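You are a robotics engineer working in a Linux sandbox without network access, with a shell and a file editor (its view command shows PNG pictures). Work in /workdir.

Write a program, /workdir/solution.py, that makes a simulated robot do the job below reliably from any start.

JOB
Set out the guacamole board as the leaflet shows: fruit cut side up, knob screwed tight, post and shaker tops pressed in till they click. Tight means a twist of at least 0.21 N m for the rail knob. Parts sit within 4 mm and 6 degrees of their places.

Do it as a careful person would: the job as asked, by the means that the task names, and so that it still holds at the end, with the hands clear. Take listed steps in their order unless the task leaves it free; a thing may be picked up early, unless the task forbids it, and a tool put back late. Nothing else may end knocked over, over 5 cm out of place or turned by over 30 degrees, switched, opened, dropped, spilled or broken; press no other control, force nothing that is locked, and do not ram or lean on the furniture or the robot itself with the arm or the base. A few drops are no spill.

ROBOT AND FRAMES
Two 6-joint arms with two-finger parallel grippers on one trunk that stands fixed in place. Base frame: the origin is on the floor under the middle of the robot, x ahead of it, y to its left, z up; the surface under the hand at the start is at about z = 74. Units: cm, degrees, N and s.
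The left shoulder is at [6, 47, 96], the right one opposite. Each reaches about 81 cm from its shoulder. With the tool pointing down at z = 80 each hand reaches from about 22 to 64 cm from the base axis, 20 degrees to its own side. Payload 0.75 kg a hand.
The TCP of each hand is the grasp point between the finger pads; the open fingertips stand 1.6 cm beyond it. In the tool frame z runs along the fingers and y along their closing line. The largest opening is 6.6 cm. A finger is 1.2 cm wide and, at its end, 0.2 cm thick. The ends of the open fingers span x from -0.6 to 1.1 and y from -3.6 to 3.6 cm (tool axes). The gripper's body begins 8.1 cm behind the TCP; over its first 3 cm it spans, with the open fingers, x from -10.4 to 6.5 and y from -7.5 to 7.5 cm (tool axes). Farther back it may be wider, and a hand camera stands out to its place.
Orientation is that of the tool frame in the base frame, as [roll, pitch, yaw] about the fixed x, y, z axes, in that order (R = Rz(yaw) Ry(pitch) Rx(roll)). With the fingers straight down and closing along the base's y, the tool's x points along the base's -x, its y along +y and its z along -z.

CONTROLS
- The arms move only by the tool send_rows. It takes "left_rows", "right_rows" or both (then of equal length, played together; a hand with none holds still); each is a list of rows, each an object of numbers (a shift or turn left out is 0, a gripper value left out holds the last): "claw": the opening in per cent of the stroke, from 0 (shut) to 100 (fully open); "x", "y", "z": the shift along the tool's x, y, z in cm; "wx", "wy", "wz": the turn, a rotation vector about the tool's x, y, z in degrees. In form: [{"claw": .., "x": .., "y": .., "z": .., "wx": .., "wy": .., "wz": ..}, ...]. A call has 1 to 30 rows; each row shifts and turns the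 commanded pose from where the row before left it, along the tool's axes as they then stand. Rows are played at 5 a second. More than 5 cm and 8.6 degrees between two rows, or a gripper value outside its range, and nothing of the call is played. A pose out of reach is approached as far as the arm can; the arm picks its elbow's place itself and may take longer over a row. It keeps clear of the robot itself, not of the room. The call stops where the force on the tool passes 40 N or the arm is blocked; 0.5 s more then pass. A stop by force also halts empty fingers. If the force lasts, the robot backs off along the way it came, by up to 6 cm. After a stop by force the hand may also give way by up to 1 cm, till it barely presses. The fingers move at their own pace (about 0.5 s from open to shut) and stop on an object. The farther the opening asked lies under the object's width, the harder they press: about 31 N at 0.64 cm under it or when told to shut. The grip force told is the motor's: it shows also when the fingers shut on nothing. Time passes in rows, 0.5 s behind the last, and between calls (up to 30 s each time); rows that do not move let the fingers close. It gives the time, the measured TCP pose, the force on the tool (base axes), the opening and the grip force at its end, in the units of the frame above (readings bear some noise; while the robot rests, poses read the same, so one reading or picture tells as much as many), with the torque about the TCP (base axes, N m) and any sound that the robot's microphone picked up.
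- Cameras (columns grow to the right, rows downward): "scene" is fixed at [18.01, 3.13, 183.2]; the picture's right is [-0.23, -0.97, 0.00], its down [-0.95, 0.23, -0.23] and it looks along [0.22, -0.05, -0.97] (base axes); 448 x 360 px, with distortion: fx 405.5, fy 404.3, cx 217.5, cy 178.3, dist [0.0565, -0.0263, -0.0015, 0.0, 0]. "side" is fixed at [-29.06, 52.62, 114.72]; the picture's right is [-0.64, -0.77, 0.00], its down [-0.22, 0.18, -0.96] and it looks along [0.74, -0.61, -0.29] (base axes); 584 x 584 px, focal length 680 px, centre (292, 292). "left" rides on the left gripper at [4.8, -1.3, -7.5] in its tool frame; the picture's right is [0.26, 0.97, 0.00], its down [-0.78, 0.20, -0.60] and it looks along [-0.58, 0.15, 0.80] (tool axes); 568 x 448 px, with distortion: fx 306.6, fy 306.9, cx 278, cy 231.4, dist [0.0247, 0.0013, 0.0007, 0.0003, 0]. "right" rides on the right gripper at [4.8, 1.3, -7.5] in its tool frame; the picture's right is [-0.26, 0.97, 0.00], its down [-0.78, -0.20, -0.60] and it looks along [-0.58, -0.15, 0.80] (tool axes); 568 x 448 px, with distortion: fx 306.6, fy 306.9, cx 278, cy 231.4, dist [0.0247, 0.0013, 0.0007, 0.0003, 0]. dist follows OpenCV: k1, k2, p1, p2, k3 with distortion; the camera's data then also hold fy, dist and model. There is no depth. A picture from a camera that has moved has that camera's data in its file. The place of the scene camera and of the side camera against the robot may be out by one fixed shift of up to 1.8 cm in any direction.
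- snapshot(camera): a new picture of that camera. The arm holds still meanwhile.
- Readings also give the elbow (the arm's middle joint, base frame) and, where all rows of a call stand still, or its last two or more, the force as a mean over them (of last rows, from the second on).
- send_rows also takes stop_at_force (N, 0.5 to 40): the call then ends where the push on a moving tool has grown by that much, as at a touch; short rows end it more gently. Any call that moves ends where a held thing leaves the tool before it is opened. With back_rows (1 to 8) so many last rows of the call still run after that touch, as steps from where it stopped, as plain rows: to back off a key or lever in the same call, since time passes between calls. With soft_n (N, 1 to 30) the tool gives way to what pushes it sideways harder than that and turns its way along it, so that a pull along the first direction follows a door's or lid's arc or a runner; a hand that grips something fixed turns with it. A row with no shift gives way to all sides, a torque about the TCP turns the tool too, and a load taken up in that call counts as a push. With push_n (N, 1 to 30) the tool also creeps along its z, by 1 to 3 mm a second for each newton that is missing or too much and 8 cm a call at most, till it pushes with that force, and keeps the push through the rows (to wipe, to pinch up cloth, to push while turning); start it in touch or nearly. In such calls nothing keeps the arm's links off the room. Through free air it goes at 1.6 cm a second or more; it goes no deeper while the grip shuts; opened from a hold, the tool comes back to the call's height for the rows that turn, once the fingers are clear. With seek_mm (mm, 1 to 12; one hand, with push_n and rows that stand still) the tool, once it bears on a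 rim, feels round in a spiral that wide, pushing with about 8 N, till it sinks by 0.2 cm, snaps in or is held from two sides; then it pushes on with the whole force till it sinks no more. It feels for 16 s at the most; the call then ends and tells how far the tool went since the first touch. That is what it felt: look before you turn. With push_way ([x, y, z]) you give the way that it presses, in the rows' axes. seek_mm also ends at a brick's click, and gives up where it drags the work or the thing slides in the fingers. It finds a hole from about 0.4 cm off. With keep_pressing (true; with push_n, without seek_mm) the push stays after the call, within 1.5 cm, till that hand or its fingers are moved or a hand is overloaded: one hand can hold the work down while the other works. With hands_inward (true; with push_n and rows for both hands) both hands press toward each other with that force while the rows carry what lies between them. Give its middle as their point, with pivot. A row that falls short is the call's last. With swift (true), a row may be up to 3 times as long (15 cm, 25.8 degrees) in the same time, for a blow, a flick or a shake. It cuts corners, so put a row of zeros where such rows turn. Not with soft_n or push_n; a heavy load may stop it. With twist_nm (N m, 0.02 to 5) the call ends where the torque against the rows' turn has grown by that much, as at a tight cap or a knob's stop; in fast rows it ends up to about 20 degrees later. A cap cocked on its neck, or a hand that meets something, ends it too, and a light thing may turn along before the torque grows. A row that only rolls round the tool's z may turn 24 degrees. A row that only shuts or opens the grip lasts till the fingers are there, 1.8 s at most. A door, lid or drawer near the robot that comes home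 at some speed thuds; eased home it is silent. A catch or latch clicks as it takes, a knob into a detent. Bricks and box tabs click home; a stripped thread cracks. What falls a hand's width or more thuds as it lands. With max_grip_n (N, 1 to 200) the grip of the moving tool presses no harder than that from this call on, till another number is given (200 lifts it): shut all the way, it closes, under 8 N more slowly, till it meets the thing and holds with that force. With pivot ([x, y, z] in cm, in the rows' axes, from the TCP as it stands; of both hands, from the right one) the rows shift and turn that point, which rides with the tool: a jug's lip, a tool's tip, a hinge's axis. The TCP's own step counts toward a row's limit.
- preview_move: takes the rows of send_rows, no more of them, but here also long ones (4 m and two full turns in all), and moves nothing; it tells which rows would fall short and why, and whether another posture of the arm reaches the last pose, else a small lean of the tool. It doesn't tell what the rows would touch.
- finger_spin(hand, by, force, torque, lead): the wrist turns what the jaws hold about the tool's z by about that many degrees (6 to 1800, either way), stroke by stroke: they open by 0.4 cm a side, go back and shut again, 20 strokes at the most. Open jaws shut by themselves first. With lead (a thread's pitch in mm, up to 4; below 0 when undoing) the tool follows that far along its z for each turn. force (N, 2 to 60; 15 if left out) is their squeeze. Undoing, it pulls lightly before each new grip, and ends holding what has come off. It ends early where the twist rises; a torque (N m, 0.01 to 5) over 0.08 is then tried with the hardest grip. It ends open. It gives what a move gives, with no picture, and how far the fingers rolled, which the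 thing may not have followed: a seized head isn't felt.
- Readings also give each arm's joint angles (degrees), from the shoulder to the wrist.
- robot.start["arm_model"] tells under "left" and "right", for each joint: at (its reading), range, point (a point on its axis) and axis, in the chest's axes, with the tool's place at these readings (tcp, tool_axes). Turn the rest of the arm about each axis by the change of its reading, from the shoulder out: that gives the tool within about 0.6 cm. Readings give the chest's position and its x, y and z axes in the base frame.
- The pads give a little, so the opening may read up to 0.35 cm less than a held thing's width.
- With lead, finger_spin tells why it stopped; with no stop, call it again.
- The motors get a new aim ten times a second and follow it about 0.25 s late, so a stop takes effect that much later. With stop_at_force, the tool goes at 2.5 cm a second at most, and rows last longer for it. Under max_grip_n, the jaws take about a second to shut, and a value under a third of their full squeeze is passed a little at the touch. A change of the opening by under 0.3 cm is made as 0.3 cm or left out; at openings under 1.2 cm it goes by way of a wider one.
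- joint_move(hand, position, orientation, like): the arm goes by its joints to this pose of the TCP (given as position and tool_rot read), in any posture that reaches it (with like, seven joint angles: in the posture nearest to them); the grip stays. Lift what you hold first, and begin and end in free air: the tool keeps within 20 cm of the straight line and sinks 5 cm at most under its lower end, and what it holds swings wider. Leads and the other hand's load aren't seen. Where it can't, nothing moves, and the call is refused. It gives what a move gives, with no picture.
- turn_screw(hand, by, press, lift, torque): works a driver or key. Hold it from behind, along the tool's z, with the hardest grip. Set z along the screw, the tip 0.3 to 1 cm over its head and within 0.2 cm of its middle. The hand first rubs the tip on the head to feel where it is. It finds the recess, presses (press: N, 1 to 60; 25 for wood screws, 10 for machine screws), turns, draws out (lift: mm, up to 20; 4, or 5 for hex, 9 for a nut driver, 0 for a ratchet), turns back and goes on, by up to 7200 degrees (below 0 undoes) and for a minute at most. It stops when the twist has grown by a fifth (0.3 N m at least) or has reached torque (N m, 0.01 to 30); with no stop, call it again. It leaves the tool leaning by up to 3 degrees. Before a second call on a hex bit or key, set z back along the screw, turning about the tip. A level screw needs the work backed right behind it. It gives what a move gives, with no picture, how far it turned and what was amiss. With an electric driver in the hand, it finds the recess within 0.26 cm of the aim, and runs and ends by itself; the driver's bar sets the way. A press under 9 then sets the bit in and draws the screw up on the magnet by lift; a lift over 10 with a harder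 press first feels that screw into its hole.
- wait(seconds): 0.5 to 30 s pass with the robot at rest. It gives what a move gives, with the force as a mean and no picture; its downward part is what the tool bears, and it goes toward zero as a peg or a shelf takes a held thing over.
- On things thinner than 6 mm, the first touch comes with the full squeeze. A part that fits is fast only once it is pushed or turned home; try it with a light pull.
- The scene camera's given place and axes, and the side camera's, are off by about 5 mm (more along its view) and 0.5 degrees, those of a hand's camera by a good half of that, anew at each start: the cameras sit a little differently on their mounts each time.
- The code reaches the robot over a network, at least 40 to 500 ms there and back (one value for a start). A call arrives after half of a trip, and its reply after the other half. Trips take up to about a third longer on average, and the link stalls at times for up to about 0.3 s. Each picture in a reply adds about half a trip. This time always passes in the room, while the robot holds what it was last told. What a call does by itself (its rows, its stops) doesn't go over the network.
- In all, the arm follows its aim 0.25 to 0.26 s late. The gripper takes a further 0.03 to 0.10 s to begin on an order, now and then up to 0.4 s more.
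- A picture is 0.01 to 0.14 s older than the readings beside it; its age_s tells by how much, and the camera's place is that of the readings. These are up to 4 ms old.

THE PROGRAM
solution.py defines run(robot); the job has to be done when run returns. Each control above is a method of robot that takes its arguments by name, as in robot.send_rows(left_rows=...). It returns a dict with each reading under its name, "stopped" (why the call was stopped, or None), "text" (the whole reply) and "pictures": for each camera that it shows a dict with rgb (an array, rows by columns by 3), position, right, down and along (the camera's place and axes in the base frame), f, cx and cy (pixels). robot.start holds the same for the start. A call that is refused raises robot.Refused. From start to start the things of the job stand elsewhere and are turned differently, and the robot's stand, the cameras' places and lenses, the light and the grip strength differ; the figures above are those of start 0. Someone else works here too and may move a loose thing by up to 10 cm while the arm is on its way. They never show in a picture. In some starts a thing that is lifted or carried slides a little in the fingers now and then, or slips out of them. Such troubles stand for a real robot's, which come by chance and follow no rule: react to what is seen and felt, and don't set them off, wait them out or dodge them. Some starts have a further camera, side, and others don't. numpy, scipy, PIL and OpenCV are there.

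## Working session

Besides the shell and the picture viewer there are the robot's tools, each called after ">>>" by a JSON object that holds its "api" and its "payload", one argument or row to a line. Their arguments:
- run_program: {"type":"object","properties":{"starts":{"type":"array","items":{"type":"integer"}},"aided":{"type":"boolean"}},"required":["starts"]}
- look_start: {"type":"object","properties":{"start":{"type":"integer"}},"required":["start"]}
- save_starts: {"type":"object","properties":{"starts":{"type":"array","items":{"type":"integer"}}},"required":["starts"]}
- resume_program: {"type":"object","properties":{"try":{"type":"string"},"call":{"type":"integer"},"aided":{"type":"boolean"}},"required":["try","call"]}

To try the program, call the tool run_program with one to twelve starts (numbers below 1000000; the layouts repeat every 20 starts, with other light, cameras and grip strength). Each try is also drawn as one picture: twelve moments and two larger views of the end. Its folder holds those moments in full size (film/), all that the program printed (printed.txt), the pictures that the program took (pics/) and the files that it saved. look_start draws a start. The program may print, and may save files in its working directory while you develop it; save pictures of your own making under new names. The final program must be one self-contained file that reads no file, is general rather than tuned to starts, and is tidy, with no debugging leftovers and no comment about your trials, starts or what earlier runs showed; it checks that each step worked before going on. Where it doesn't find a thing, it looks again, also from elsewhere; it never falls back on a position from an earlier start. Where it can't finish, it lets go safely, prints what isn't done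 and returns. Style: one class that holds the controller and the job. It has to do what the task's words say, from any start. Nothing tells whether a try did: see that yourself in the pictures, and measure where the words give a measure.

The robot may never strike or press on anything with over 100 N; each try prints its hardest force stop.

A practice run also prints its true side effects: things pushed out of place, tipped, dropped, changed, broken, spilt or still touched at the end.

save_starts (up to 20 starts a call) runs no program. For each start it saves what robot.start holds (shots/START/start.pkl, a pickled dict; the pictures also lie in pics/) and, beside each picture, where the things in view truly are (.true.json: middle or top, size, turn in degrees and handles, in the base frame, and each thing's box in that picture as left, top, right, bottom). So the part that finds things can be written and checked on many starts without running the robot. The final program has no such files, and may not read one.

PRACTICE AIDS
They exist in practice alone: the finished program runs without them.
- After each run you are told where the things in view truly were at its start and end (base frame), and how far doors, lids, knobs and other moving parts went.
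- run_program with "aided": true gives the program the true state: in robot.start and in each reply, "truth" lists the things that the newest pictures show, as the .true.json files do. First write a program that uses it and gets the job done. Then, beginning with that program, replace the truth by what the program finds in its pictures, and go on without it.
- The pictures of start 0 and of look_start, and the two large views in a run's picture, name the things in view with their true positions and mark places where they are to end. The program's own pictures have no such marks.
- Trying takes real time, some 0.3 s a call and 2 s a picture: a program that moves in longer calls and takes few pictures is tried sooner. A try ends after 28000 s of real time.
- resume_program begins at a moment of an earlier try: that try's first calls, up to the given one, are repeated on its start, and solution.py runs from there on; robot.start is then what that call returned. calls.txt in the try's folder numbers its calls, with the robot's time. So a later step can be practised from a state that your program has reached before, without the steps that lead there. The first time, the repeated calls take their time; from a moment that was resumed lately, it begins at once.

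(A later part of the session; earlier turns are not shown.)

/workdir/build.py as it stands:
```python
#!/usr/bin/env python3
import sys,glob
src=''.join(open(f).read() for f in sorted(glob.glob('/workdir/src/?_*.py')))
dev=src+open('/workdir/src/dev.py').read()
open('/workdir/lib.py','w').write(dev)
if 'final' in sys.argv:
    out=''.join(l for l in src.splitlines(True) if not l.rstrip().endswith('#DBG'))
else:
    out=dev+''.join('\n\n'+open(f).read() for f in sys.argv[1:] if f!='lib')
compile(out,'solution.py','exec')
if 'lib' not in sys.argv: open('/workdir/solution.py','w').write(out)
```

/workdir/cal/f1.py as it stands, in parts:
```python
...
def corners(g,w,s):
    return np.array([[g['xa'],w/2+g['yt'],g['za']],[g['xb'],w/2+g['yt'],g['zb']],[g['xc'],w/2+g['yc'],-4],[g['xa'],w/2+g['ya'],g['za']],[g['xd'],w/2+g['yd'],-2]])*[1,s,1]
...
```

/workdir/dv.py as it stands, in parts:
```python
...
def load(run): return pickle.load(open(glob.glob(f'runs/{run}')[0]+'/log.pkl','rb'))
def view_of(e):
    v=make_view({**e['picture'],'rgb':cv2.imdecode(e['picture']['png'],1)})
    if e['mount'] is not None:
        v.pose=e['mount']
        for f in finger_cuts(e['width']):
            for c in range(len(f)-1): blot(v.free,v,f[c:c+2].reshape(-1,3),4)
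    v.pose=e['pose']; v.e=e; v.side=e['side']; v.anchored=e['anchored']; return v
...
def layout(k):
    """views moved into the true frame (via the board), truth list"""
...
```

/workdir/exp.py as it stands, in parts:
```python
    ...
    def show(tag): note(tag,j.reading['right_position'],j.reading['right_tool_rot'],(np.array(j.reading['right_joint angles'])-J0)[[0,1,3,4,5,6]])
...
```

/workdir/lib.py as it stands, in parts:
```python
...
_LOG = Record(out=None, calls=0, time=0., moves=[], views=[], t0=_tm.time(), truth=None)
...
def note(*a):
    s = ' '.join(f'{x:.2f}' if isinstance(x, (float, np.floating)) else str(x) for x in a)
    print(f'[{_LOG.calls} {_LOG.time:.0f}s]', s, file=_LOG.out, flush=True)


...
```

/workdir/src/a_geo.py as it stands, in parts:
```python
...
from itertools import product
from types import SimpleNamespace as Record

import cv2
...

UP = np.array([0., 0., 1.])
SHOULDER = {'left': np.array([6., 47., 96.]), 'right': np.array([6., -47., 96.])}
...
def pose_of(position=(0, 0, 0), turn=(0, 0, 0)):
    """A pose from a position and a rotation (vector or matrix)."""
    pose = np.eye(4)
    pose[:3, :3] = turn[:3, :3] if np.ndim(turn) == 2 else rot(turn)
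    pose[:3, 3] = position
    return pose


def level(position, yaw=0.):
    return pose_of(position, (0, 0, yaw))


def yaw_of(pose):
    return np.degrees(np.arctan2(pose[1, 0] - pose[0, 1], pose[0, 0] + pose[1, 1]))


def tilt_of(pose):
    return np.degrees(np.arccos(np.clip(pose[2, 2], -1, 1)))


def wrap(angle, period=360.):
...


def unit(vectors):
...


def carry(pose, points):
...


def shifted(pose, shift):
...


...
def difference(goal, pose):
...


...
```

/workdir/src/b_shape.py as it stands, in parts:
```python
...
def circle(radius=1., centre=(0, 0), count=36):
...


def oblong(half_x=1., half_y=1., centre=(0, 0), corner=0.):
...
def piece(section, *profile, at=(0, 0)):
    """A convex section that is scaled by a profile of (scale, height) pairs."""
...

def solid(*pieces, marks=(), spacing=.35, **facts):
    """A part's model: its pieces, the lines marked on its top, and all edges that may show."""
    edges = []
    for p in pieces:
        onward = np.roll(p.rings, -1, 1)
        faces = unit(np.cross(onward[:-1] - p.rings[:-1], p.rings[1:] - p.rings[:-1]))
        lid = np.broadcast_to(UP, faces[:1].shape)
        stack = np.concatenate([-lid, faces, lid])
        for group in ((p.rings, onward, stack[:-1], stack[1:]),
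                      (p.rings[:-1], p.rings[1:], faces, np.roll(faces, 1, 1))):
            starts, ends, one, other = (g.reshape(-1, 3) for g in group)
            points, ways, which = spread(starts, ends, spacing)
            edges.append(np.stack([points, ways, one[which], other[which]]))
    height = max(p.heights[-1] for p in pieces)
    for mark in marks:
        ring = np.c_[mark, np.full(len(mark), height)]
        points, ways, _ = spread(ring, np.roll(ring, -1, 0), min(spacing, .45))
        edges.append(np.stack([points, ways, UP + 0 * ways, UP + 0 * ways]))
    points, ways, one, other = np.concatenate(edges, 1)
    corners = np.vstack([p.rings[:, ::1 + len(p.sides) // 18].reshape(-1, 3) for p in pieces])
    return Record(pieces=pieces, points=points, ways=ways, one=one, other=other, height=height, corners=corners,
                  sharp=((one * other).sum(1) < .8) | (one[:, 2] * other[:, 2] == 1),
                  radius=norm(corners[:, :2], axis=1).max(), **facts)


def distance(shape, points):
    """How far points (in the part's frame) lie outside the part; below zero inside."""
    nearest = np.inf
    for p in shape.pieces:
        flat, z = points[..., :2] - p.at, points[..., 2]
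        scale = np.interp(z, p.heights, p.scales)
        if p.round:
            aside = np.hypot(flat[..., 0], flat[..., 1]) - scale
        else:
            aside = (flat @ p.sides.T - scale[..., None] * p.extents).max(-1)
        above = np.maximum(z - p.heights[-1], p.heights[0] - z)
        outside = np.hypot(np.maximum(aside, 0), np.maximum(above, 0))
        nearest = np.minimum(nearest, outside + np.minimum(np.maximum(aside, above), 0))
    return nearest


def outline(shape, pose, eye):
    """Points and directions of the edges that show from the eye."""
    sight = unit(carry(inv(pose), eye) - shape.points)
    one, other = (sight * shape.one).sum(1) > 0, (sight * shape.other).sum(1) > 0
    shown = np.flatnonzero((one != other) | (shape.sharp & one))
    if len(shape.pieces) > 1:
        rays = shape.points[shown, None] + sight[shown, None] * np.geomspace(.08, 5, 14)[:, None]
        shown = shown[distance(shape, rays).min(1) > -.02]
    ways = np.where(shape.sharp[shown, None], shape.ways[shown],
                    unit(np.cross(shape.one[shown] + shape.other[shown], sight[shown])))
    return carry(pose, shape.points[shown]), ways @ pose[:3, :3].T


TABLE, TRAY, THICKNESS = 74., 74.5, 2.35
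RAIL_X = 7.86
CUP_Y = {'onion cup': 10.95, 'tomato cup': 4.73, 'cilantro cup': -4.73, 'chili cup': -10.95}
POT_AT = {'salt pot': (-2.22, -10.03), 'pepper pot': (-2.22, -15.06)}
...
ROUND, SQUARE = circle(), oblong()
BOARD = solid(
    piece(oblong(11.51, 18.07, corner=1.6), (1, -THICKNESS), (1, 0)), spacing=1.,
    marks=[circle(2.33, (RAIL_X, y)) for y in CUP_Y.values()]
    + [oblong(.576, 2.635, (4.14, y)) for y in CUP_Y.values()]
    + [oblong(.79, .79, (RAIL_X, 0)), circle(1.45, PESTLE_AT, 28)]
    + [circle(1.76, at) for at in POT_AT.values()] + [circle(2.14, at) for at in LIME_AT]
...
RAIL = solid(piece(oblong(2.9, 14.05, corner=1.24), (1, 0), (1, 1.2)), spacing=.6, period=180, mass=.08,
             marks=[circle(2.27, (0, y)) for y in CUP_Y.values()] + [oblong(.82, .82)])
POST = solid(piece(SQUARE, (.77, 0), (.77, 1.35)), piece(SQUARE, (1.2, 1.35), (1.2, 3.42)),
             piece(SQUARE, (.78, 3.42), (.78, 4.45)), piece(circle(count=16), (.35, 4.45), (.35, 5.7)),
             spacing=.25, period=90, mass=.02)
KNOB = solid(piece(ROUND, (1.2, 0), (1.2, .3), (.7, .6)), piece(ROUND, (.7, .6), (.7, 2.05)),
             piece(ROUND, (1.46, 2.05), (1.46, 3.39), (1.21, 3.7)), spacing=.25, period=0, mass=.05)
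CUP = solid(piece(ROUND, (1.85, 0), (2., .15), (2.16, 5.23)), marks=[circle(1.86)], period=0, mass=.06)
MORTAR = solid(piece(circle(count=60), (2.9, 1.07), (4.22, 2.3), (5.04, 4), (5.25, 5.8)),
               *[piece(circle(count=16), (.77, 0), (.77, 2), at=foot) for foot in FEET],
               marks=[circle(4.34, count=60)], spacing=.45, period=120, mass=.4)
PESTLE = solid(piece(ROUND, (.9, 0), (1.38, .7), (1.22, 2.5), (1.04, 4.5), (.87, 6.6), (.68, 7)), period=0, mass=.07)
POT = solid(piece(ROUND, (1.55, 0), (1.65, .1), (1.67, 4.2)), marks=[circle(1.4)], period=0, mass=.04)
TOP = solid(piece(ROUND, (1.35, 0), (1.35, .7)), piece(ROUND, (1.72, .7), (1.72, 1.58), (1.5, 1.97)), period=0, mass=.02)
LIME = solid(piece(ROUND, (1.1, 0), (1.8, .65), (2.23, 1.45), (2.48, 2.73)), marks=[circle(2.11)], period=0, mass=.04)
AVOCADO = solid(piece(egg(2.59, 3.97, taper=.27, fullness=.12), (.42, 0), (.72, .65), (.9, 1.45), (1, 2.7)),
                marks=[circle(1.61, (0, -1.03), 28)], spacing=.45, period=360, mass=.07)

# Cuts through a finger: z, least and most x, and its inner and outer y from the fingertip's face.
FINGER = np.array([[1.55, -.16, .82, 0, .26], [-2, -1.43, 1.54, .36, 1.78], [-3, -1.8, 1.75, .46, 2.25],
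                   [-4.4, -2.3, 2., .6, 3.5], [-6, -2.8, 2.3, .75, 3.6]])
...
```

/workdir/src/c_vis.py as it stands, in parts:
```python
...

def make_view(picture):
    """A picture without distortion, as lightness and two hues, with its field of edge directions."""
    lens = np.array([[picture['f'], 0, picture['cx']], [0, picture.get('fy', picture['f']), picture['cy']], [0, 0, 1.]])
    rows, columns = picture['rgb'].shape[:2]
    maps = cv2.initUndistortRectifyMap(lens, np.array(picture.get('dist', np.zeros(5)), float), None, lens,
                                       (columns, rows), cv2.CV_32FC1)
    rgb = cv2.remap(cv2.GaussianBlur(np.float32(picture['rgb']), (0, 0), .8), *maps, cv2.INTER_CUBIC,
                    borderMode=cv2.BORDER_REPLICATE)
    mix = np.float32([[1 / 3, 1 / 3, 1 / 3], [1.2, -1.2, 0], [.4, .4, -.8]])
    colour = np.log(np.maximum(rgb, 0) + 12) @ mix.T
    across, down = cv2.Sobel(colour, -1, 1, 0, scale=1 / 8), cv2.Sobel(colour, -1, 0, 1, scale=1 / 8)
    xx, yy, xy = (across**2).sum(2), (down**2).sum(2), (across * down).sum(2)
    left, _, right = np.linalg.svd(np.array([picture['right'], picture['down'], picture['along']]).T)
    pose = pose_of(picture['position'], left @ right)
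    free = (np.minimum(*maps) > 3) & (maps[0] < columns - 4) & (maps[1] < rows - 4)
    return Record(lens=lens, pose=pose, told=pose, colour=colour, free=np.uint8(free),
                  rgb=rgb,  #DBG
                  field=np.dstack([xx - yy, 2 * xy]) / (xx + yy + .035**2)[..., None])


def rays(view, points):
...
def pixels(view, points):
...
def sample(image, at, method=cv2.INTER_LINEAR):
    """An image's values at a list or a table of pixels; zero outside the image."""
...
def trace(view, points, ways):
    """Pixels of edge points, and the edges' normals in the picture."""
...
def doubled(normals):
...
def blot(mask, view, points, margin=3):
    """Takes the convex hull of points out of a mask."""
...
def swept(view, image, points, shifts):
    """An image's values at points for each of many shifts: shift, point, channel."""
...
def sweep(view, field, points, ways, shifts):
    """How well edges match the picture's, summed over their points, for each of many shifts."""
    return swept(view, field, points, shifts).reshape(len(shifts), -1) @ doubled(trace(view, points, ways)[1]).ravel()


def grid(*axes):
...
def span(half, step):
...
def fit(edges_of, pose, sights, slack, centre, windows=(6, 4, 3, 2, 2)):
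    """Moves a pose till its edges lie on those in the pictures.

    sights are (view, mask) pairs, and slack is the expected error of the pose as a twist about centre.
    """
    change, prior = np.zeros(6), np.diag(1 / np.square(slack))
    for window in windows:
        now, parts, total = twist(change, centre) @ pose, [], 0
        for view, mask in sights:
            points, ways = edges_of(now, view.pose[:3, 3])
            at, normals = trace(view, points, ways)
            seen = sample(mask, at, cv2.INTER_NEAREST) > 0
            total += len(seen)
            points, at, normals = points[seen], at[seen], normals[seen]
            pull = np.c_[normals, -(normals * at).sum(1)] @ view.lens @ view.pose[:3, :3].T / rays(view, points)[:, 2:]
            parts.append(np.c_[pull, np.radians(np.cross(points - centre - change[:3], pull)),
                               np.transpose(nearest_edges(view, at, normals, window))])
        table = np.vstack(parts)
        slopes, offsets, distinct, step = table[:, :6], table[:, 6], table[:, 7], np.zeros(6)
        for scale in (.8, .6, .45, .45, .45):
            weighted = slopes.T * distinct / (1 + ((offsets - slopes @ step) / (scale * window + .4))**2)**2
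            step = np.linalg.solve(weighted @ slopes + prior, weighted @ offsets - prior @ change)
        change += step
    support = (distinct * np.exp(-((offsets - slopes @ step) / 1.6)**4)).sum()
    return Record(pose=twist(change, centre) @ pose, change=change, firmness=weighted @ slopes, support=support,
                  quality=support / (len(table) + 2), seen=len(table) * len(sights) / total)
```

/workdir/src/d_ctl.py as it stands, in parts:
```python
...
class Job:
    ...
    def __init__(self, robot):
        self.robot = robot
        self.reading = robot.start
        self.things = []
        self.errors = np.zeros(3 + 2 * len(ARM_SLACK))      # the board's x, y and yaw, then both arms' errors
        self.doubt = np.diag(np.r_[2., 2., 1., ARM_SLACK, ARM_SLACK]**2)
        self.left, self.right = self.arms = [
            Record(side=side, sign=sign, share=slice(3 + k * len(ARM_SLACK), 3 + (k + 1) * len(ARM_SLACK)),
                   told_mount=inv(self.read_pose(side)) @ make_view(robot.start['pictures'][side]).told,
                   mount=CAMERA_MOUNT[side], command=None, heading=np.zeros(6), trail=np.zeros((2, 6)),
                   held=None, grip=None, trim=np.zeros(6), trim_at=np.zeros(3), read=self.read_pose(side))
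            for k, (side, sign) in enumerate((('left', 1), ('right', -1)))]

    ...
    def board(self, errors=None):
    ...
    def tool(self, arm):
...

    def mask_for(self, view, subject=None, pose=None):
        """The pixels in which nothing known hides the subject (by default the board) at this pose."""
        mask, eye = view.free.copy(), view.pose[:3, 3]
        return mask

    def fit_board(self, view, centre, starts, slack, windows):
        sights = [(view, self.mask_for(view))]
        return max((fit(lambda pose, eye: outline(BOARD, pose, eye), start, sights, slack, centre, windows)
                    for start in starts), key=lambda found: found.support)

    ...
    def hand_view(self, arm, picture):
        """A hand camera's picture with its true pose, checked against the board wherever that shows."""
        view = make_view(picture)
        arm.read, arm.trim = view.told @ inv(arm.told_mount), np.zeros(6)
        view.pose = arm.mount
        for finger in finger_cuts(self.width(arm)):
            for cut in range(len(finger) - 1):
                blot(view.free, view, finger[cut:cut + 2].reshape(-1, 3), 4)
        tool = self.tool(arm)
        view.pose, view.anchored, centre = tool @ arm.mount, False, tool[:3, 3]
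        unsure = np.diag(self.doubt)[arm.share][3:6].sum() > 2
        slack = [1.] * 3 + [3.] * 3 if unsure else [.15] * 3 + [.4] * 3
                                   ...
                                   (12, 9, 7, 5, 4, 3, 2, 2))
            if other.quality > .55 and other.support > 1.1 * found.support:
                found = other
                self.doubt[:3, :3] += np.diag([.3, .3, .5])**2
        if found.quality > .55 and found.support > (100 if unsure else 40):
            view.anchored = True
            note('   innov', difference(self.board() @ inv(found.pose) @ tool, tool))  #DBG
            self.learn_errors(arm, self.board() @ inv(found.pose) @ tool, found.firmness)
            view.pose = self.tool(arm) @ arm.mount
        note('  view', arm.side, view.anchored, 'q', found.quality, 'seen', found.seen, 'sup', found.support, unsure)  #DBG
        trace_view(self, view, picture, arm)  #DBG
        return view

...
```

View /workdir/tmp/a.png

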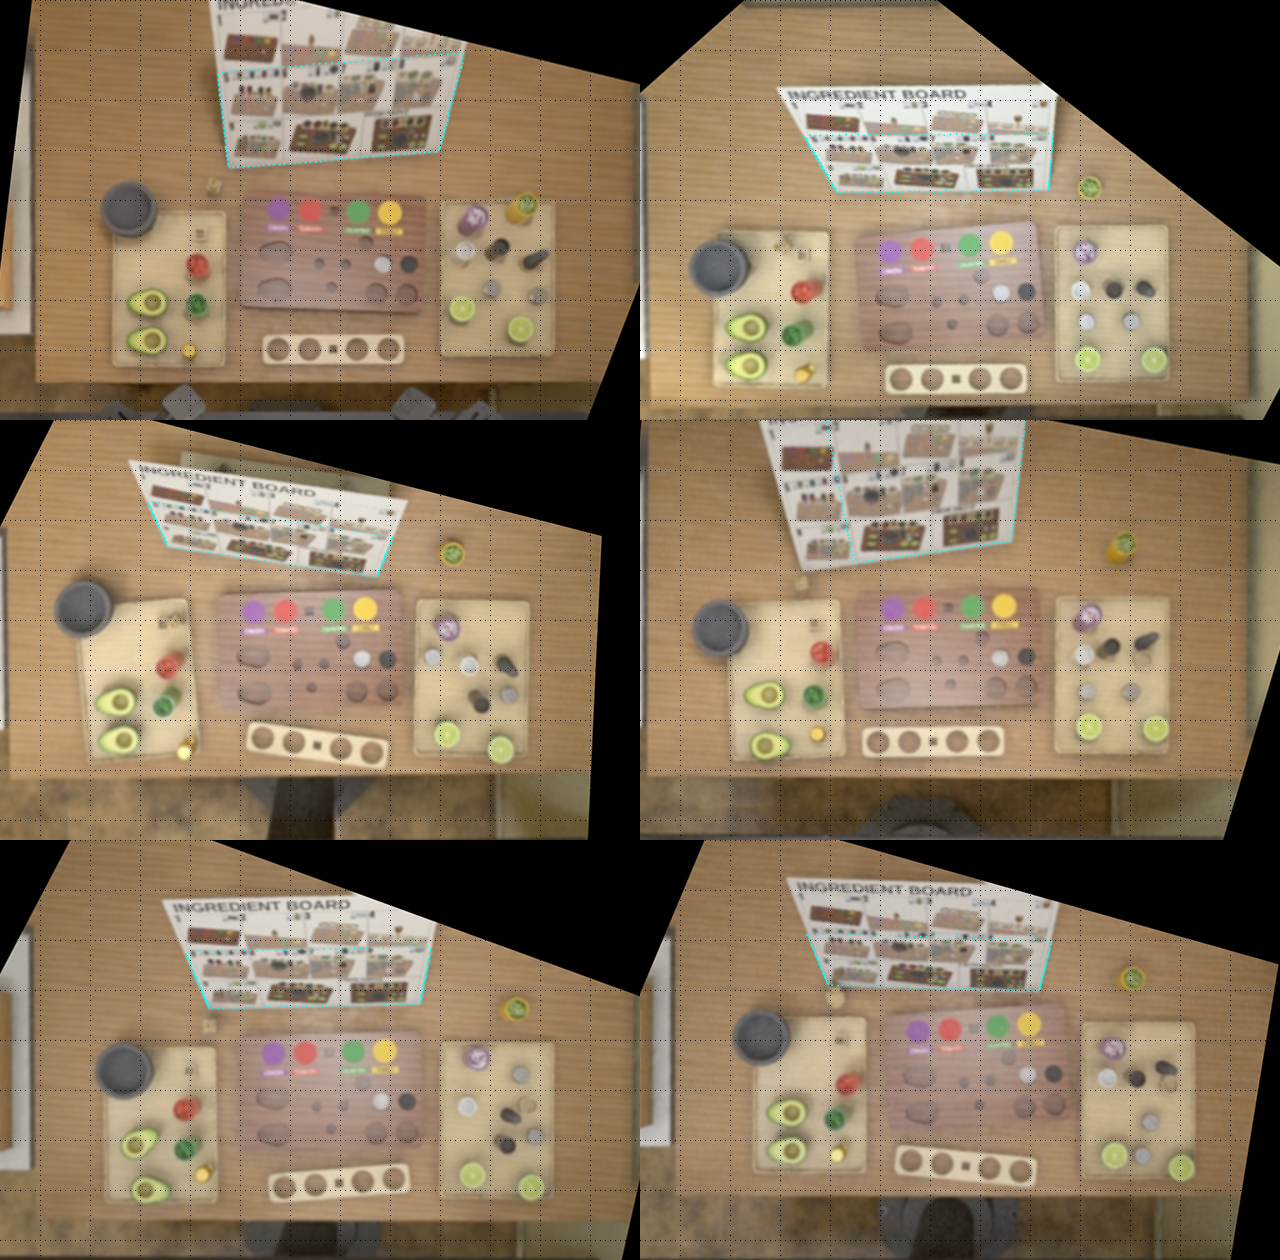

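```bash
cd /workdir && python - <<'E'
s=open('src/b_shape.py').read()
s=s.replace("def solid(*pieces, marks=(), spacing=.35, **facts):\n    \"\"\"A part's model: its pieces, the lines marked on its top, and all edges that may show.\"\"\"",
"def solid(*pieces, hollows=(), marks=(), spacing=.35, **facts):\n    \"\"\"A part's model: its pieces and hollows, the lines marked on its top, and all edges that may show.\"\"\"")
s=s.replace("    return Record(pieces=pieces, points=points, ways=ways, one=one, other=other, height=height, corners=corners,\n",
"    return Record(pieces=pieces, hollows=hollows, points=points, ways=ways, one=one, other=other,\n                  height=height, corners=corners, core=.6 * corners[::1 + len(corners) // 17] + .24 * height * UP,\n")
a=s.index("def distance("); b=s.index("def outline(")
s=s[:a]+'''def piece_distance(p, points):
    flat, z = points[..., :2] - p.at, points[..., 2]
    scale = np.interp(z, p.heights, p.scales)
    if p.round:
        aside = np.hypot(flat[..., 0], flat[..., 1]) - scale
    else:
        aside = (flat @ p.sides.T - scale[..., None] * p.extents).max(-1)
    above = np.maximum(z - p.heights[-1], p.heights[0] - z)
    return np.hypot(np.maximum(aside, 0), np.maximum(above, 0)) + np.minimum(np.maximum(aside, above), 0)


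def distance(shape, points):
    """How far points (in the part's frame) lie outside the part; below zero inside."""
    outside = np.min([piece_distance(p, points) for p in shape.pieces], 0)
    return np.max([outside] + [-piece_distance(p, points) for p in shape.hollows], 0)


'''+s[b:]
s=s.replace("TABLE, TRAY, THICKNESS = 74., 74.5, 2.35","TABLE, TRAY_FLOOR, THICKNESS = 74., .5, 2.35")
s=s.replace("+ [oblong(.82, .82)])","+ [oblong(.82, .82)],\n             hollows=[piece(ROUND, (2.27, -9), (2.27, 9), at=(0, y)) for y in CUP_Y.values()])")
s=s.replace("marks=[circle(4.34, count=60)], spacing=.45, period=120, mass=.4)","hollows=[piece(ROUND, (2, 2.2), (3.2, 2.9), (4, 4.2), (4.34, 5.8), (4.34, 20))],\n               marks=[circle(4.34, count=60)], spacing=.45, period=120, mass=.4)")
s=s.replace('''
# Cuts through a finger''','''TRAY = solid(piece(oblong(15.5, 11.5, corner=1.5), (1, 0), (1, 1.1)), marks=[oblong(15, 11, corner=1)],
             hollows=[piece(oblong(14.9, 10.9), (1, TRAY_FLOOR), (1, 30))], spacing=1.2, period=180)
LEAFLET = solid(piece(oblong(.15, 21.1), (1, 0), (1, 29.8)), spacing=1.5, period=360)

# Cuts through a finger''')
s+='''
# The things on the table, with their lightness and two hues as against the board's wood.
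THINGS = (('leaflet', LEAFLET, None), ('tray', TRAY, None), ('tray', TRAY, None), ('rail', RAIL, None),
          ('mortar', MORTAR, (-.27, -.45, -.43)), ('onion cup', CUP, (-.04, -.02, -.45)),
          ('tomato cup', CUP, (-.24, .56, .17)), ('cilantro cup', CUP, (-.34, -.86, 0)),
          ('chili cup', CUP, (-.15, -.2, .51)), ('avocado', AVOCADO, (.22, -.38, .16)),
          ('avocado', AVOCADO, (.22, -.38, .16)), ('lime', LIME, (.35, -.5, .1)), ('lime', LIME, (.35, -.5, .1)),
          ('pestle', PESTLE, (-.52, -.39, -.36)), ('pepper pot', POT, (-.52, -.31, -.2)),
          ('salt pot', POT, (.48, -.4, -.33)), ('knob', KNOB, (.18, -.16, .41)),
          ('shaker top', TOP, (.3, -.42, -.34)), ('shaker top', TOP, (.3, -.42, -.34)),
          ('post', POST, (.13, -.21, -.02)))


def stances(shape, fallen=False):
    """The ways a thing may stand, or lie, on a surface at the origin."""
    if shape in (LEAFLET, TRAY):
        return [level((0, 0, 0), yaw) @ pose_of(turn=(0, 30 * (shape is LEAFLET), 0)) for yaw in span(15, 2.5)]
    if shape is RAIL:
        return [level((0, 0, 0), yaw) for yaw in span(90, 3) if (abs(yaw) > 15) == fallen]
    if not fallen:
        return [level((0, 0, 0), yaw) for yaw in np.arange(0, shape.period or 1, 15)]
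    middle = pose_of((0, 0, -shape.height / 2))
    if shape.height < 1.5 * shape.radius:
        return [pose @ inv(middle) @ pose_of(turn=(0, 180, 0)) @ middle for pose in stances(shape)]
    lying = [pose_of(turn=(0, 90, 0)) @ level((0, 0, 0), roll) @ middle for roll in np.arange(0, shape.period or 1, 45)]
    return [level((0, 0, -lowest(shape, pose)), yaw) @ pose for pose in lying for yaw in range(0, 360, 20)]


def lowest(shape, pose):
    return carry(pose, shape.corners)[:, 2].min()


def middle_of(shape, pose):
    return carry(pose, (0, 0, shape.height / 2))

'''
open('src/b_shape.py','w').write(s)

s=open('src/a_geo.py').read()
s=s.replace("from types import SimpleNamespace as Record\n","from types import SimpleNamespace\n").replace("UP = np.array","Record = type('Record', (SimpleNamespace,), {'__eq__': object.__eq__, '__hash__': object.__hash__})\n\nUP = np.array",1)
open('src/a_geo.py','w').write(s)

s=open('src/d_ctl.py').read()
s=s.replace("        self.things = []\n","""        self.things = [Record(name=name, shape=shape, paint=paint, pose=None, done=False)
                       for name, shape, paint in THINGS]
        self.wood = {}                                      # the board's colour in each camera
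""")
a=s.index("    def mask_for"); b=s.index("    def fit_board")
s=s[:a]+'''    def mask_for(self, view):
        """The pixels in which no known part hides the board."""
        mask = view.free.copy()
        for thing in self.known():
            if thing.shape not in (TRAY, LEAFLET):
                blot(mask, view, carry(thing.pose, thing.shape.corners), 3 if view.near else 1)
        return mask

'''+s[b:]
s=s.replace("        view = make_view(picture)\n        arm.read, arm.trim","        view = make_view(picture, arm.side)\n        arm.read, arm.trim")
s=s.replace("make_view(robot.start['pictures'][side])","make_view(robot.start['pictures'][side], side)")
s=s.replace("            view.pose = self.tool(arm) @ arm.mount\n","            view.pose = self.tool(arm) @ arm.mount\n            self.learn_wood(view)\n")
open('src/d_ctl.py','w').write(s)

s=open('src/c_vis.py').read()
s=s.replace("def make_view(picture):","def make_view(picture, camera):")
s=s.replace("free=np.uint8(free),\n","free=np.uint8(free), camera=camera,\n                  near=camera in SHOULDER,\n")
s=s.replace("seen=len(table) * len(sights) / total)","seen=len(table) * len(sights) / (total + 1))")
open('src/c_vis.py','w').write(s)
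s=open('dv.py').read()
s=s.replace("cv2.imdecode(e['picture']['png'],1)})","cv2.imdecode(e['picture']['png'],1)},e['side'])")
s+='''
def offline(V,B):
    j=object.__new__(Job); j.things=[Record(name=n,shape=s,paint=p,pose=None,done=False) for n,s,p in THINGS]; j.wood={}; j.arms=[]
    j.errors=np.r_[B[:2,3],yaw_of(B)]
    for v in V: j.learn_wood(v)
    return j
'''
open('dv.py','w').write(s)
E
cat > src/e_see.py <<'E'
    # ------------------------------------------------------------ finding the parts

    def known(self, *but):
        return [thing for thing in self.things if thing.pose is not None and thing not in but]

    def named(self, name):
        return [thing for thing in self.things if thing.name == name]

    def bodies(self, *but):
        """Shape and pose of all that stands on the table."""
        return [(BOARD, self.board())] + [(thing.shape, thing.pose) for thing in self.known(*but)]

    def ground(self, place):
        """The height of the board, tray or table under a place."""
        for shape, pose in self.bodies():
            if shape in (BOARD, TRAY) and (abs(carry(inv(pose), place)[:2]) < shape.corners[:, :2].max(0)).all():
                return TABLE + (THICKNESS if shape is BOARD else TRAY_FLOOR)
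        return TABLE

    def learn_wood(self, view):
        """Takes the board's colour, from the picture that shows most of it, as this camera's measure of colours."""
        at = pixels(view, carry(self.board(), grid(span(10, 1), span(17, 1), [0])))
        colours = sample(view.colour, at)[sample(self.mask_for(view), at, cv2.INTER_NEAREST) > 0]
        if len(colours) > self.wood.get(view.camera, (0,))[0]:
            self.wood[view.camera] = len(colours), np.median(colours, 0)

    def likeness(self, thing, view, colours):
        """How well colours in a picture agree with a thing's (0 to 1)."""
        if thing.paint is None:
            return np.ones(colours.shape[:-1])
        return np.exp(-.5 * (((colours - self.wood[view.camera][1] - thing.paint) / (.5, .2, .2))**2).sum(-1))

    def unhidden(self, thing, points, eye):
        """Which points of a thing no other thing hides from the eye."""
        shown = np.ones(len(points), bool)
        if len(points):
            beams = points[:, None] + unit(eye - points)[:, None] * np.geomspace(.15, 16, 22)[:, None]
            for shape, pose in self.bodies(thing):
                local = carry(inv(pose), beams)
                inside = ((local > shape.corners.min(0)) & (local < shape.corners.max(0))).all(2)
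                if shape is not TRAY and inside.any():
                    inside[inside] = distance(shape, local[inside]) < 0
                    shown &= ~inside.any(1)
        return shown

    def measure(self, thing, views, pose, slack, windows=(6, 4, 3, 2, 2), centre=None):
        """Fits a thing's model to pictures from a rough pose; its merit tells how well edges and colour agree."""
        def edges_of(now, eye):
            points, ways = outline(thing.shape, now, eye)
            shown = self.unhidden(thing, points, eye)
            return points[shown], ways[shown]

        centre = middle_of(thing.shape, pose) if centre is None else centre
        found = fit(edges_of, pose, [(view, view.free) for view in views], slack, centre, windows)
        core, likes = carry(found.pose, thing.shape.core), [.5]
        for view in views:
            at = pixels(view, core[self.unhidden(thing, core, view.pose[:3, 3])])
            likes.extend(self.likeness(thing, view, sample(view.colour, at[sample(view.free, at, cv2.INTER_NEAREST) > 0])))
        found.like = np.mean(likes)  #DBG
        found.merit = found.quality * min(1, np.mean(likes) / .4) * found.support / (found.support + 4)
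        return found

    def candidates(self, thing, views, tiles, poses, count=3):
        """The best matches of a thing, standing in one of the poses, round some places on the table."""
        shape, ranked = thing.shape, []
        shifts = grid(*[span(3, .3) if thing.paint else span(6, .4)] * 2, [0])
        likes = [np.float32(self.likeness(thing, view, view.colour) * view.free) for view in views]
        fields = [cv2.GaussianBlur(view.field * view.free[..., None], (0, 0), 2 if view.near else .7) for view in views]
        for tile in tiles:
            tile = np.r_[tile[:2], TABLE if shape in (TRAY, LEAFLET) else self.ground(tile)]
            sights, colour, weight = [], 0, .2
            for view, like, field in zip(views, likes, fields):
                core = carry(poses[0], shape.core) + tile
                if rays(view, tile)[2] > 4 and (not view.near or norm(view.pose[:3, 3] - tile) < 50):
                    share = swept(view, view.free, core, shifts).mean(1)
                    if share.any():
                        sights.append((view, field))
                        colour, weight = colour + swept(view, like, core, shifts).mean(1), weight + share
            colour = np.minimum(1, colour / weight / .5) * self.vacant(thing, tile + shifts)
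            for pose in poses if colour.max() > .45 else ():
                pose, score = shifted(pose, tile), 0
                for view, field in sights:
                    points, ways = outline(shape, pose, view.pose[:3, 3])
                    some = slice(None, None, 1 + len(points) // 70)
                    score = score + sweep(view, field, points[some], ways[some], shifts) / len(points[some])
                score = score / (weight + .8) * colour
                ranked.append((score.max(), shifted(pose, shifts[score.argmax()])))
        best = []
        for _, pose in sorted(ranked, key=lambda entry: -entry[0]):
            if len(best) < count and all(norm(difference(pose, other) / (1, 1, 1, 25, 25, 25)) > 1 for other in best):
                best.append(pose)
        return best

    def vacant(self, thing, places):
        """Which places no other known thing of the same kind or size takes up."""
        free = np.ones(len(places), bool)
        for other in self.known(thing):
            if other.shape is thing.shape or (thing.paint and other.paint and other.shape is not MORTAR):
                apart = norm(places[:, :2] - middle_of(other.shape, other.pose)[:2], axis=1)
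                free &= apart > .5 * (thing.shape.radius + other.shape.radius)
        return free

    def search(self, thing, views, around=None, reach=15):
        """Looks for a thing in pictures, all over the table or around a place. True if it is found."""
        step = 5.4 if thing.paint else 11
        if around is None:
            tiles = grid(span(28, step), span(55, step), [0]) + self.board()[:3, 3]
        else:
            tiles = grid(span(reach, step), span(reach, step), [0]) + around
        found = []
        for fallen in (False, True):
            for pose in self.candidates(thing, views, tiles, stances(thing.shape, fallen), 6 if fallen else 3):
                close = [view for view in views if not view.near or norm(view.pose[:3, 3] - pose[:3, 3]) < 50]
                tilt = .3 if thing.paint is None else 8 if fallen else 3
                found.append(self.measure(thing, close, pose, [.4, .4, .25, tilt, tilt, 8]))
                found[-1].merit -= .05 * fallen
            found.sort(key=lambda entry: -entry.merit)
            if found and found[0].merit > .5:
                break
        self.last = found  #DBG
        note('search', thing.name, [(round(float(f.merit), 2), round(float(f.like), 2)) for f in found[:3]], found and found[0].pose[:3, 3])  #DBG
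        if not found or found[0].merit < .35:
            return False
        thing.pose = found[0].pose
        return True

E
./build.py lib
cat > cal/d1.py <<'E'
from dv import *
import time,os
lib._LOG.out=open(os.devnull,'w')
R={}
for k in map(int,sys.argv[1:]):
    V,T,B=layout(k); j=offline(V,B); tops=pickle.load(open('cal/tops.pkl','rb'))[k]
    T=T+[dict(name='shaker top',centre=[*p[:2,3],75.5],yaw=0,tilt=0) for p in tops]
    for th in j.things:
        t0=time.time(); ok=j.search(th,V); dt=time.time()-t0
        C=[t for t in T if th.name in t['name'] and (th.name!='rail' or t['name']=='cup rail')]
        if not j.last: print(k,th.name,'NONE'); continue
        f=j.last[0]; c=middle_of(th.shape,f.pose); e=np.zeros(3); dy=dtl=0
        if C:
            t=min(C,key=lambda t:norm(c-t['centre'])); e=c-t['centre']; dtl=tilt_of(f.pose)-t['tilt']
            if th.shape.period and t['tilt']<20: dy=wrap(yaw_of(f.pose)-t['yaw']-(-90 if th.name=='avocado' else 90),th.shape.period)
        else: e[2]=f.pose[2,3]-74
        false=max([g.merit for g in j.last if C and min(norm(middle_of(th.shape,g.pose)-t['centre']) for t in C)>1.2]+[0])
        R.setdefault(th.name,[]).append([f.merit,f.like,false,norm(e[:2]),e[2],abs(dy),abs(dtl),dt])
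        if not ok or norm(e)>.7 or abs(dy)>5 or abs(dtl)>5: print(k,th.name,ok,'merit',round(f.merit,2),round(f.like,2),e,round(dy),round(dtl))
for n,X in R.items(): X=np.array(X); print(f'{n:13}','min',X.min(0)[:2],'med',np.median(X,0),'max',X.max(0)[2:7])
E
(./py cal/d1.py 0 1 2 3 4 5 6 7 8 9 > tmp/o1 2>&1 &  ./py cal/d1.py 10 11 12 13 14 15 16 17 18 19 > tmp/o2 2>&1; wait); cat tmp/o1 tmp/o2
```

```text
Traceback (most recent call last):
  File "/workdir/cal/d1.py", line 9, in <module>
    t0=time.time(); ok=j.search(th,V); dt=time.time()-t0
                       ~~~~~~~~^^^^^^
  File "/workdir/lib.py", line 829, in search
    for pose in self.candidates(thing, views, tiles, stances(thing.shape, fallen), 6 if fallen else 3):
                ~~~~~~~~~~~~~~~^^^^^^^^^^^^^^^^^^^^^^^^^^^^^^^^^^^^^^^^^^^^^^^^^^^^^^^^^^^^^^^^^^^^^^^
  File "/workdir/lib.py", line 802, in candidates
    score = score + sweep(view, field, points[some], ways[some], shifts) / len(points[some])
                    ~~~~~^^^^^^^^^^^^^^^^^^^^^^^^^^^^^^^^^^^^^^^^^^^^^^^
  File "/workdir/lib.py", line 387, in sweep
    return swept(view, field, points, shifts).reshape(len(shifts), -1) @ doubled(trace(view, points, ways)[1]).ravel()
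           ~~~~~^^^^^^^^^^^^^^^^^^^^^^^^^^^^^
  File "/workdir/lib.py", line 382, in swept
    return cv2.remap(image, (ray[0] + step[0]) / depth, (ray[1] + step[1]) / depth, cv2.INTER_NEAREST)
           ~~~~~~~~~^^^^^^^^^^^^^^^^^^^^^^^^^^^^^^^^^^^^^^^^^^^^^^^^^^^^^^^^^^^^^^^^^^^^^^^^^^^^^^^^^^
cv2.error: OpenCV(4.12.0) /io/opencv/modules/imgproc/src/imgwarp.cpp:1703: error: (-215:Assertion failed) !_map1.empty() in function 'remap'

Traceback (most recent call last):
  File "/workdir/cal/d1.py", line 9, in <module>
    t0=time.time(); ok=j.search(th,V); dt=time.time()-t0
                       ~~~~~~~~^^^^^^
  File "/workdir/lib.py", line 829, in search
    for pose in self.candidates(thing, views, tiles, stances(thing.shape, fallen), 6 if fallen else 3):
                ~~~~~~~~~~~~~~~^^^^^^^^^^^^^^^^^^^^^^^^^^^^^^^^^^^^^^^^^^^^^^^^^^^^^^^^^^^^^^^^^^^^^^^
  File "/workdir/lib.py", line 802, in candidates
    score = score + sweep(view, field, points[some], ways[some], shifts) / len(points[some])
                    ~~~~~^^^^^^^^^^^^^^^^^^^^^^^^^^^^^^^^^^^^^^^^^^^^^^^
  File "/workdir/lib.py", line 387, in sweep
    return swept(view, field, points, shifts).reshape(len(shifts), -1) @ doubled(trace(view, points, ways)[1]).ravel()
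           ~~~~~^^^^^^^^^^^^^^^^^^^^^^^^^^^^^
  File "/workdir/lib.py", line 382, in swept
    return cv2.remap(image, (ray[0] + step[0]) / depth, (ray[1] + step[1]) / depth, cv2.INTER_NEAREST)
           ~~~~~~~~~^^^^^^^^^^^^^^^^^^^^^^^^^^^^^^^^^^^^^^^^^^^^^^^^^^^^^^^^^^^^^^^^^^^^^^^^^^^^^^^^^^
cv2.error: OpenCV(4.12.0) /io/opencv/modules/imgproc/src/imgwarp.cpp:1703: error: (-215:Assertion failed) !_map1.empty() in function 'remap'
```

```bash
cd /workdir && python - <<'E'
s=open('src/c_vis.py').read()
s=s.replace('''    """How well edges match the picture's, summed over their points, for each of many shifts."""
    return swept(view, field, points, shifts).reshape(len(shifts), -1) @ doubled(trace(view, points, ways)[1]).ravel()
''','''    """How well edges match the picture's, on average over their points, for each of many shifts."""
    if not len(points):
        return np.zeros(len(shifts))
    wanted = doubled(trace(view, points, ways)[1]).ravel() / len(points)
    return swept(view, field, points, shifts).reshape(len(shifts), -1) @ wanted
''')
open('src/c_vis.py','w').write(s)
s=open('src/e_see.py').read()
s=s.replace(" / len(points[some])","")
open('src/e_see.py','w').write(s)
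E
./build.py lib
cat > cal/d1.sh <<'E'
cd /workdir; (./py cal/d1.py 0 1 2 3 4 5 6 7 8 9 > tmp/o1 2>&1 &  ./py cal/d1.py 10 11 12 13 14 15 16 17 18 19 > tmp/o2 2>&1; wait); cat tmp/o1 tmp/o2 | grep -v '\^\^'
E
sh cal/d1.sh
```

```text
1 mortar True merit 0.71 0.66 [-0.56 -0.01  0.06] -34 1
1 avocado True merit 0.84 0.64 [-0.65 -0.01  0.31] 0 1
1 lime True merit 0.76 0.62 [ 0.17 -0.19  0.34] 0 6
3 mortar True merit 0.62 0.77 [-0.36 -0.02  0.09] -6 4
3 avocado True merit 0.82 0.58 [-0.51  0.02 -0.13] 0 5
3 knob True merit 0.62 0.52 [-0.62 -0.04  0.33] 0 2
3 post True merit 0.44 0.59 [ 10.78 -25.06  -0.04] 0 1
4 mortar True merit 0.71 0.62 [-0.26  0.13 -0.12] 18 0
6 lime True merit 0.87 0.59 [-0.59 -0.14  0.29] 0 6
6 post True merit 0.35 0.66 [ 11.53 -39.84  -1.76] 5 92
8 post True merit 0.37 0.7 [-12.4  -46.13   0.42] -36 5
leaflet       min [0.86 0.97] med [0.89 0.98 0.   0.   0.44 0.   0.   2.52] max [0.   0.   0.49 0.   0.  ]
tray          min [0.6  0.99] med [0.68 0.99 0.   0.   0.11 0.   0.   3.17] max [0.   0.   0.29 0.   0.  ]
rail          min [0.85 0.99] med [0.92 0.99 0.72 0.16 0.12 0.28 0.21 2.62] max [0.74 0.25 0.15 1.07 0.29]
mortar        min [0.62 0.62] med [0.71 0.74 0.   0.3  0.08 2.33 1.18 1.88] max [ 0.    0.56  0.14 33.85  4.  ]
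onion cup     min [0.73 0.42] med [ 0.76  0.55  0.16  0.25 -0.07  0.    0.62  0.54] max [0.26 0.3  0.04 0.   1.37]
tomato cup    min [0.64 0.46] med [0.79 0.55 0.23 0.2  0.03 0.   0.73 0.56] max [0.33 0.47 0.08 0.   1.42]
cilantro cup  min [0.69 0.46] med [0.79 0.49 0.08 0.19 0.05 0.   0.57 0.51] max [0.22 0.52 0.14 0.   1.26]
chili cup     min [0.41 0.19] med [ 0.68  0.39  0.37  0.27 -0.12  0.    1.13  0.61] max [0.45 0.49 0.27 0.   3.22]
avocado       min [0.78 0.52] med [0.88 0.61 0.   0.38 0.18 0.52 1.64 4.98] max [0.62 0.65 0.32 2.51 5.11]
lime          min [0.76 0.39] med [0.88 0.62 0.14 0.24 0.27 0.   1.86 0.62] max [0.26 0.61 0.47 0.   5.87]
pestle        min [0.67 0.65] med [ 0.71  0.79  0.38  0.27 -0.02  0.    1.7   0.68] max [0.46 0.45 0.18 0.   2.86]
pepper pot    min [0.65 0.71] med [0.71 0.74 0.49 0.23 0.   0.   0.98 0.84] max [0.63 0.36 0.15 0.   1.7 ]
salt pot      min [0.64 0.65] med [0.67 0.69 0.42 0.16 0.06 0.   0.78 0.83] max [0.48 0.35 0.12 0.   2.45]
knob          min [0.62 0.45] med [0.82 0.56 0.27 0.25 0.23 0.   1.33 1.05] max [0.7  0.62 0.33 0.   3.16]
shaker top    min [0.69 0.56] med [ 0.73  0.66  0.49  0.07 -0.02  0.    1.25  0.99] max [0.58 0.29 0.17 0.   3.72]
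post          min [0.35 0.59] med [ 0.53  0.62  0.36  0.46 -0.18  1.2   1.06  8.65] max [ 0.45 47.77  0.42 35.83 91.82]
10 chili cup True merit 0.51 0.35 [-38.96  71.41   0.98] 0 3
10 avocado True merit 0.54 0.4 [  1.65 -77.26   0.48] -54 6
10 lime True merit 0.63 0.48 [ 0.77 69.24  0.02] 0 3
12 mortar True merit 0.73 0.83 [-0.11 -0.03  0.13] -27 1
13 avocado True merit 0.86 0.57 [-0.42  0.07  0.23] 0 6
14 post False merit 0.34 0.55 [ 20.35 -27.26  -0.67] -15 3
15 mortar True merit 0.77 0.74 [-0.08  0.03  0.04] -7 1
18 lime True merit 0.79 0.42 [-0.66  0.05  0.24] 0 2
19 knob True merit 0.78 0.68 [-0.27  0.03  0.17] 0 7
leaflet       min [0.85 0.97] med [0.89 0.98 0.   0.   0.46 0.   0.   2.77] max [0.   0.   0.47 0.   0.  ]
tray          min [0.65 0.99] med [0.7  0.99 0.   0.   0.12 0.   0.   3.65] max [0.  0.  0.3 0.  0. ]
rail          min [0.9  0.99] med [0.91 0.99 0.72 0.11 0.11 0.44 0.13 2.73] max [0.74 0.28 0.13 0.73 0.33]
mortar        min [0.6 0.7] med [0.73 0.77 0.   0.27 0.09 3.35 1.2  2.22] max [ 0.    0.55  0.25 27.43  1.78]
onion cup     min [0.73 0.41] med [ 0.79  0.5   0.2   0.21 -0.1   0.    0.56  0.53] max [ 0.26  0.34 -0.01  0.    1.13]
tomato cup    min [0.69 0.49] med [ 0.8   0.54  0.22  0.19 -0.    0.    0.68  0.56] max [0.26 0.37 0.08 0.   2.04]
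cilantro cup  min [0.7  0.44] med [0.8  0.51 0.16 0.17 0.03 0.   0.51 0.5 ] max [0.27 0.41 0.08 0.   2.97]
chili cup     min [0.51 0.28] med [ 0.77  0.44  0.31  0.25 -0.1   0.    0.92  0.56] max [ 0.51 81.35  0.98  0.    2.97]
avocado       min [0.54 0.4 ] med [0.87 0.61 0.   0.28 0.2  0.84 1.46 4.7 ] max [ 0.64 77.28  0.48 53.88  6.5 ]
lime          min [0.63 0.4 ] med [0.89 0.6  0.18 0.24 0.18 0.   1.21 0.65] max [ 0.63 69.24  0.33  0.    3.36]
pestle        min [0.71 0.74] med [ 0.77  0.79  0.4   0.22 -0.01  0.    0.73  0.68] max [0.51 0.38 0.12 0.   1.3 ]
pepper pot    min [0.68 0.68] med [0.77 0.77 0.51 0.24 0.03 0.   0.96 0.88] max [0.73 0.33 0.08 0.   1.53]
salt pot      min [0.62 0.65] med [0.7  0.69 0.44 0.17 0.04 0.   1.07 0.85] max [0.68 0.25 0.09 0.   1.92]
knob          min [0.7  0.38] med [0.8  0.59 0.29 0.26 0.17 0.   1.17 1.03] max [0.75 0.43 0.28 0.   6.62]
shaker top    min [0.66 0.53] med [ 0.79  0.69  0.48  0.05 -0.06  0.    1.23  1.02] max [0.54 0.4  0.42 0.   2.41]
post          min [0.34 0.55] med [ 0.56  0.62  0.42  0.24 -0.27  0.38  1.26  8.93] max [ 0.49 34.02 -0.08 15.06  3.32]
```

```bash
cd /workdir && cat > tmp/t.py <<'E'
from dv import *
import os
lib._LOG.out=open(os.devnull,'w')
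A={}
for k in range(20):
    V,T,B=layout(k); j=offline(V,B)
    def col(P,s):
        X=np.vstack([sample(v.colour,pixels(v,P))[sample(v.free,pixels(v,P),0)>0] for v in V if v.side==s]); return np.median(X,0) if len(X) else np.full(3,np.nan)
    for s in ('right','scene'):
        d=dict(wood=j.wood[s][1],white=col(carry(B,np.c_[circle(.5,POT_AT['salt pot'],6),[-.7]*6]),s),discs=np.mean([col(carry(B,np.c_[circle(1.3,(RAIL_X,y),8),[0]*8]),s) for y in CUP_Y.values()],0),
          all=np.median(np.vstack([v.colour[v.free>0][::50] for v in V if v.side==s]),0))
        for n,S in (('halved lime',LIME),('chili cup',CUP),('stone pestle',PESTLE),('salt pot',POT)):
            t=[t for t in T if t['name']==n][0]; d[n]=col(S.core+t['centre']-S.height/2*UP,s)
        A.setdefault(s,[]).append(d)
        if k in(0,10): print(k,s,d)
for s in A:
  for ref in ('wood','white','discs','all'):
    print(s,ref,*[f"{np.nanmean([d[n]-d[ref] for d in A[s]],0)}~{np.nanstd([d[n]-d[ref] for d in A[s]],0)}" for n in ('halved lime','chili cup','stone pestle','salt pot')])
E
./py tmp/t.py | sed 's/array//g;s/, dtype=float32//g'
```

```text
0 right {'wood': ([4.37, 0.5 , 0.49]), 'white': ([5.23, 0.06, 0.06]), 'discs': ([4.61, 0.4 , 0.44]), 'all': ([4.49, 0.33, 0.39]), 'halved lime': ([ 4.94, -0.03,  0.57]), 'chili cup': ([4.22, 0.4 , 0.98]), 'stone pestle': ([3.85, 0.13, 0.14]), 'salt pot': ([4.75, 0.18, 0.27])}
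0 scene {'wood': ([4.68, 0.34, 0.24]), 'white': ([5.14, 0.05, 0.04]), 'discs': ([4.69, 0.35, 0.38]), 'all': ([4.51, 0.26, 0.33]), 'halved lime': ([ 4.9 , -0.03,  0.61]), 'chili cup': ([4.57, 0.18, 0.84]), 'stone pestle': ([4.07, 0.13, 0.15]), 'salt pot': ([5.12, 0.07, 0.08])}
10 right {'wood': ([4.38, 0.44, 0.46]), 'white': ([ 5.28, -0.03,  0.01]), 'discs': ([4.69, 0.31, 0.39]), 'all': ([4.61, 0.22, 0.33]), 'halved lime': ([ 5.13, -0.1 ,  0.33]), 'chili cup': ([4.19, 0.34, 1.28]), 'stone pestle': ([4.01, 0.02, 0.07]), 'salt pot': ([4.84, 0.07, 0.17])}
10 scene {'wood': ([5.03, 0.21, 0.16]), 'white': ([ 5.39, -0.02,  0.  ]), 'discs': ([4.98, 0.25, 0.3 ]), 'all': ([4.71, 0.12, 0.27]), 'halved lime': ([ 5.15, -0.11,  0.46]), 'chili cup': ([4.75, 0.09, 0.81]), 'stone pestle': ([4.34, 0.05, 0.09]), 'salt pot': ([5.31, 0.02, 0.06])}
right wood [ 0.51 -0.55  0.05]~[0.09 0.02 0.07] [-0.19 -0.11  0.63]~[0.12 0.02 0.17] [-0.5  -0.4  -0.37]~[0.07 0.02 0.02] [ 0.43 -0.39 -0.31]~[0.06 0.04 0.06]
right white [-0.32 -0.09  0.49]~[0.07 0.01 0.07] [-1.02  0.35  1.07]~[0.11 0.02 0.17] [-1.33  0.06  0.07]~[0.06 0.01 0.02] [-0.4   0.08  0.13]~[0.06 0.04 0.06]
right discs [ 0.29 -0.43  0.11]~[0.07 0.01 0.07] [-0.41  0.01  0.69]~[0.11 0.02 0.16] [-0.72 -0.29 -0.31]~[0.06 0.01 0.02] [ 0.21 -0.27 -0.25]~[0.06 0.04 0.06]
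right all [ 0.39 -0.35  0.16]~[0.06 0.01 0.07] [-0.31  0.09  0.74]~[0.1  0.03 0.17] [-0.61 -0.2  -0.26]~[0.04 0.01 0.02] [ 0.31 -0.18 -0.2 ]~[0.05 0.03 0.06]
scene wood [ 0.17 -0.36  0.32]~[0.07 0.03 0.06] [-0.22 -0.28  0.45]~[0.08 0.1  0.12] [-0.59 -0.21 -0.11]~[0.08 0.03 0.03] [ 0.38 -0.26 -0.16]~[0.05 0.03 0.03]
scene white [-0.27 -0.08  0.51]~[0.05 0.01 0.05] [-0.66 -0.01  0.64]~[0.08 0.1  0.13] [-1.02  0.07  0.08]~[0.06 0.01 0.02] [-0.06  0.01  0.03]~[0.03 0.01 0.02]
scene discs [ 0.17 -0.38  0.21]~[0.04 0.01 0.05] [-0.22 -0.3   0.34]~[0.08 0.1  0.12] [-0.59 -0.22 -0.23]~[0.07 0.01 0.02] [ 0.38 -0.28 -0.27]~[0.04 0.02 0.02]
scene all [ 0.4  -0.27  0.23]~[0.05 0.03 0.05] [ 0.01 -0.2   0.36]~[0.07 0.12 0.13] [-0.36 -0.12 -0.2 ]~[0.06 0.03 0.01] [ 0.61 -0.17 -0.25]~[0.04 0.03 0.02]
```

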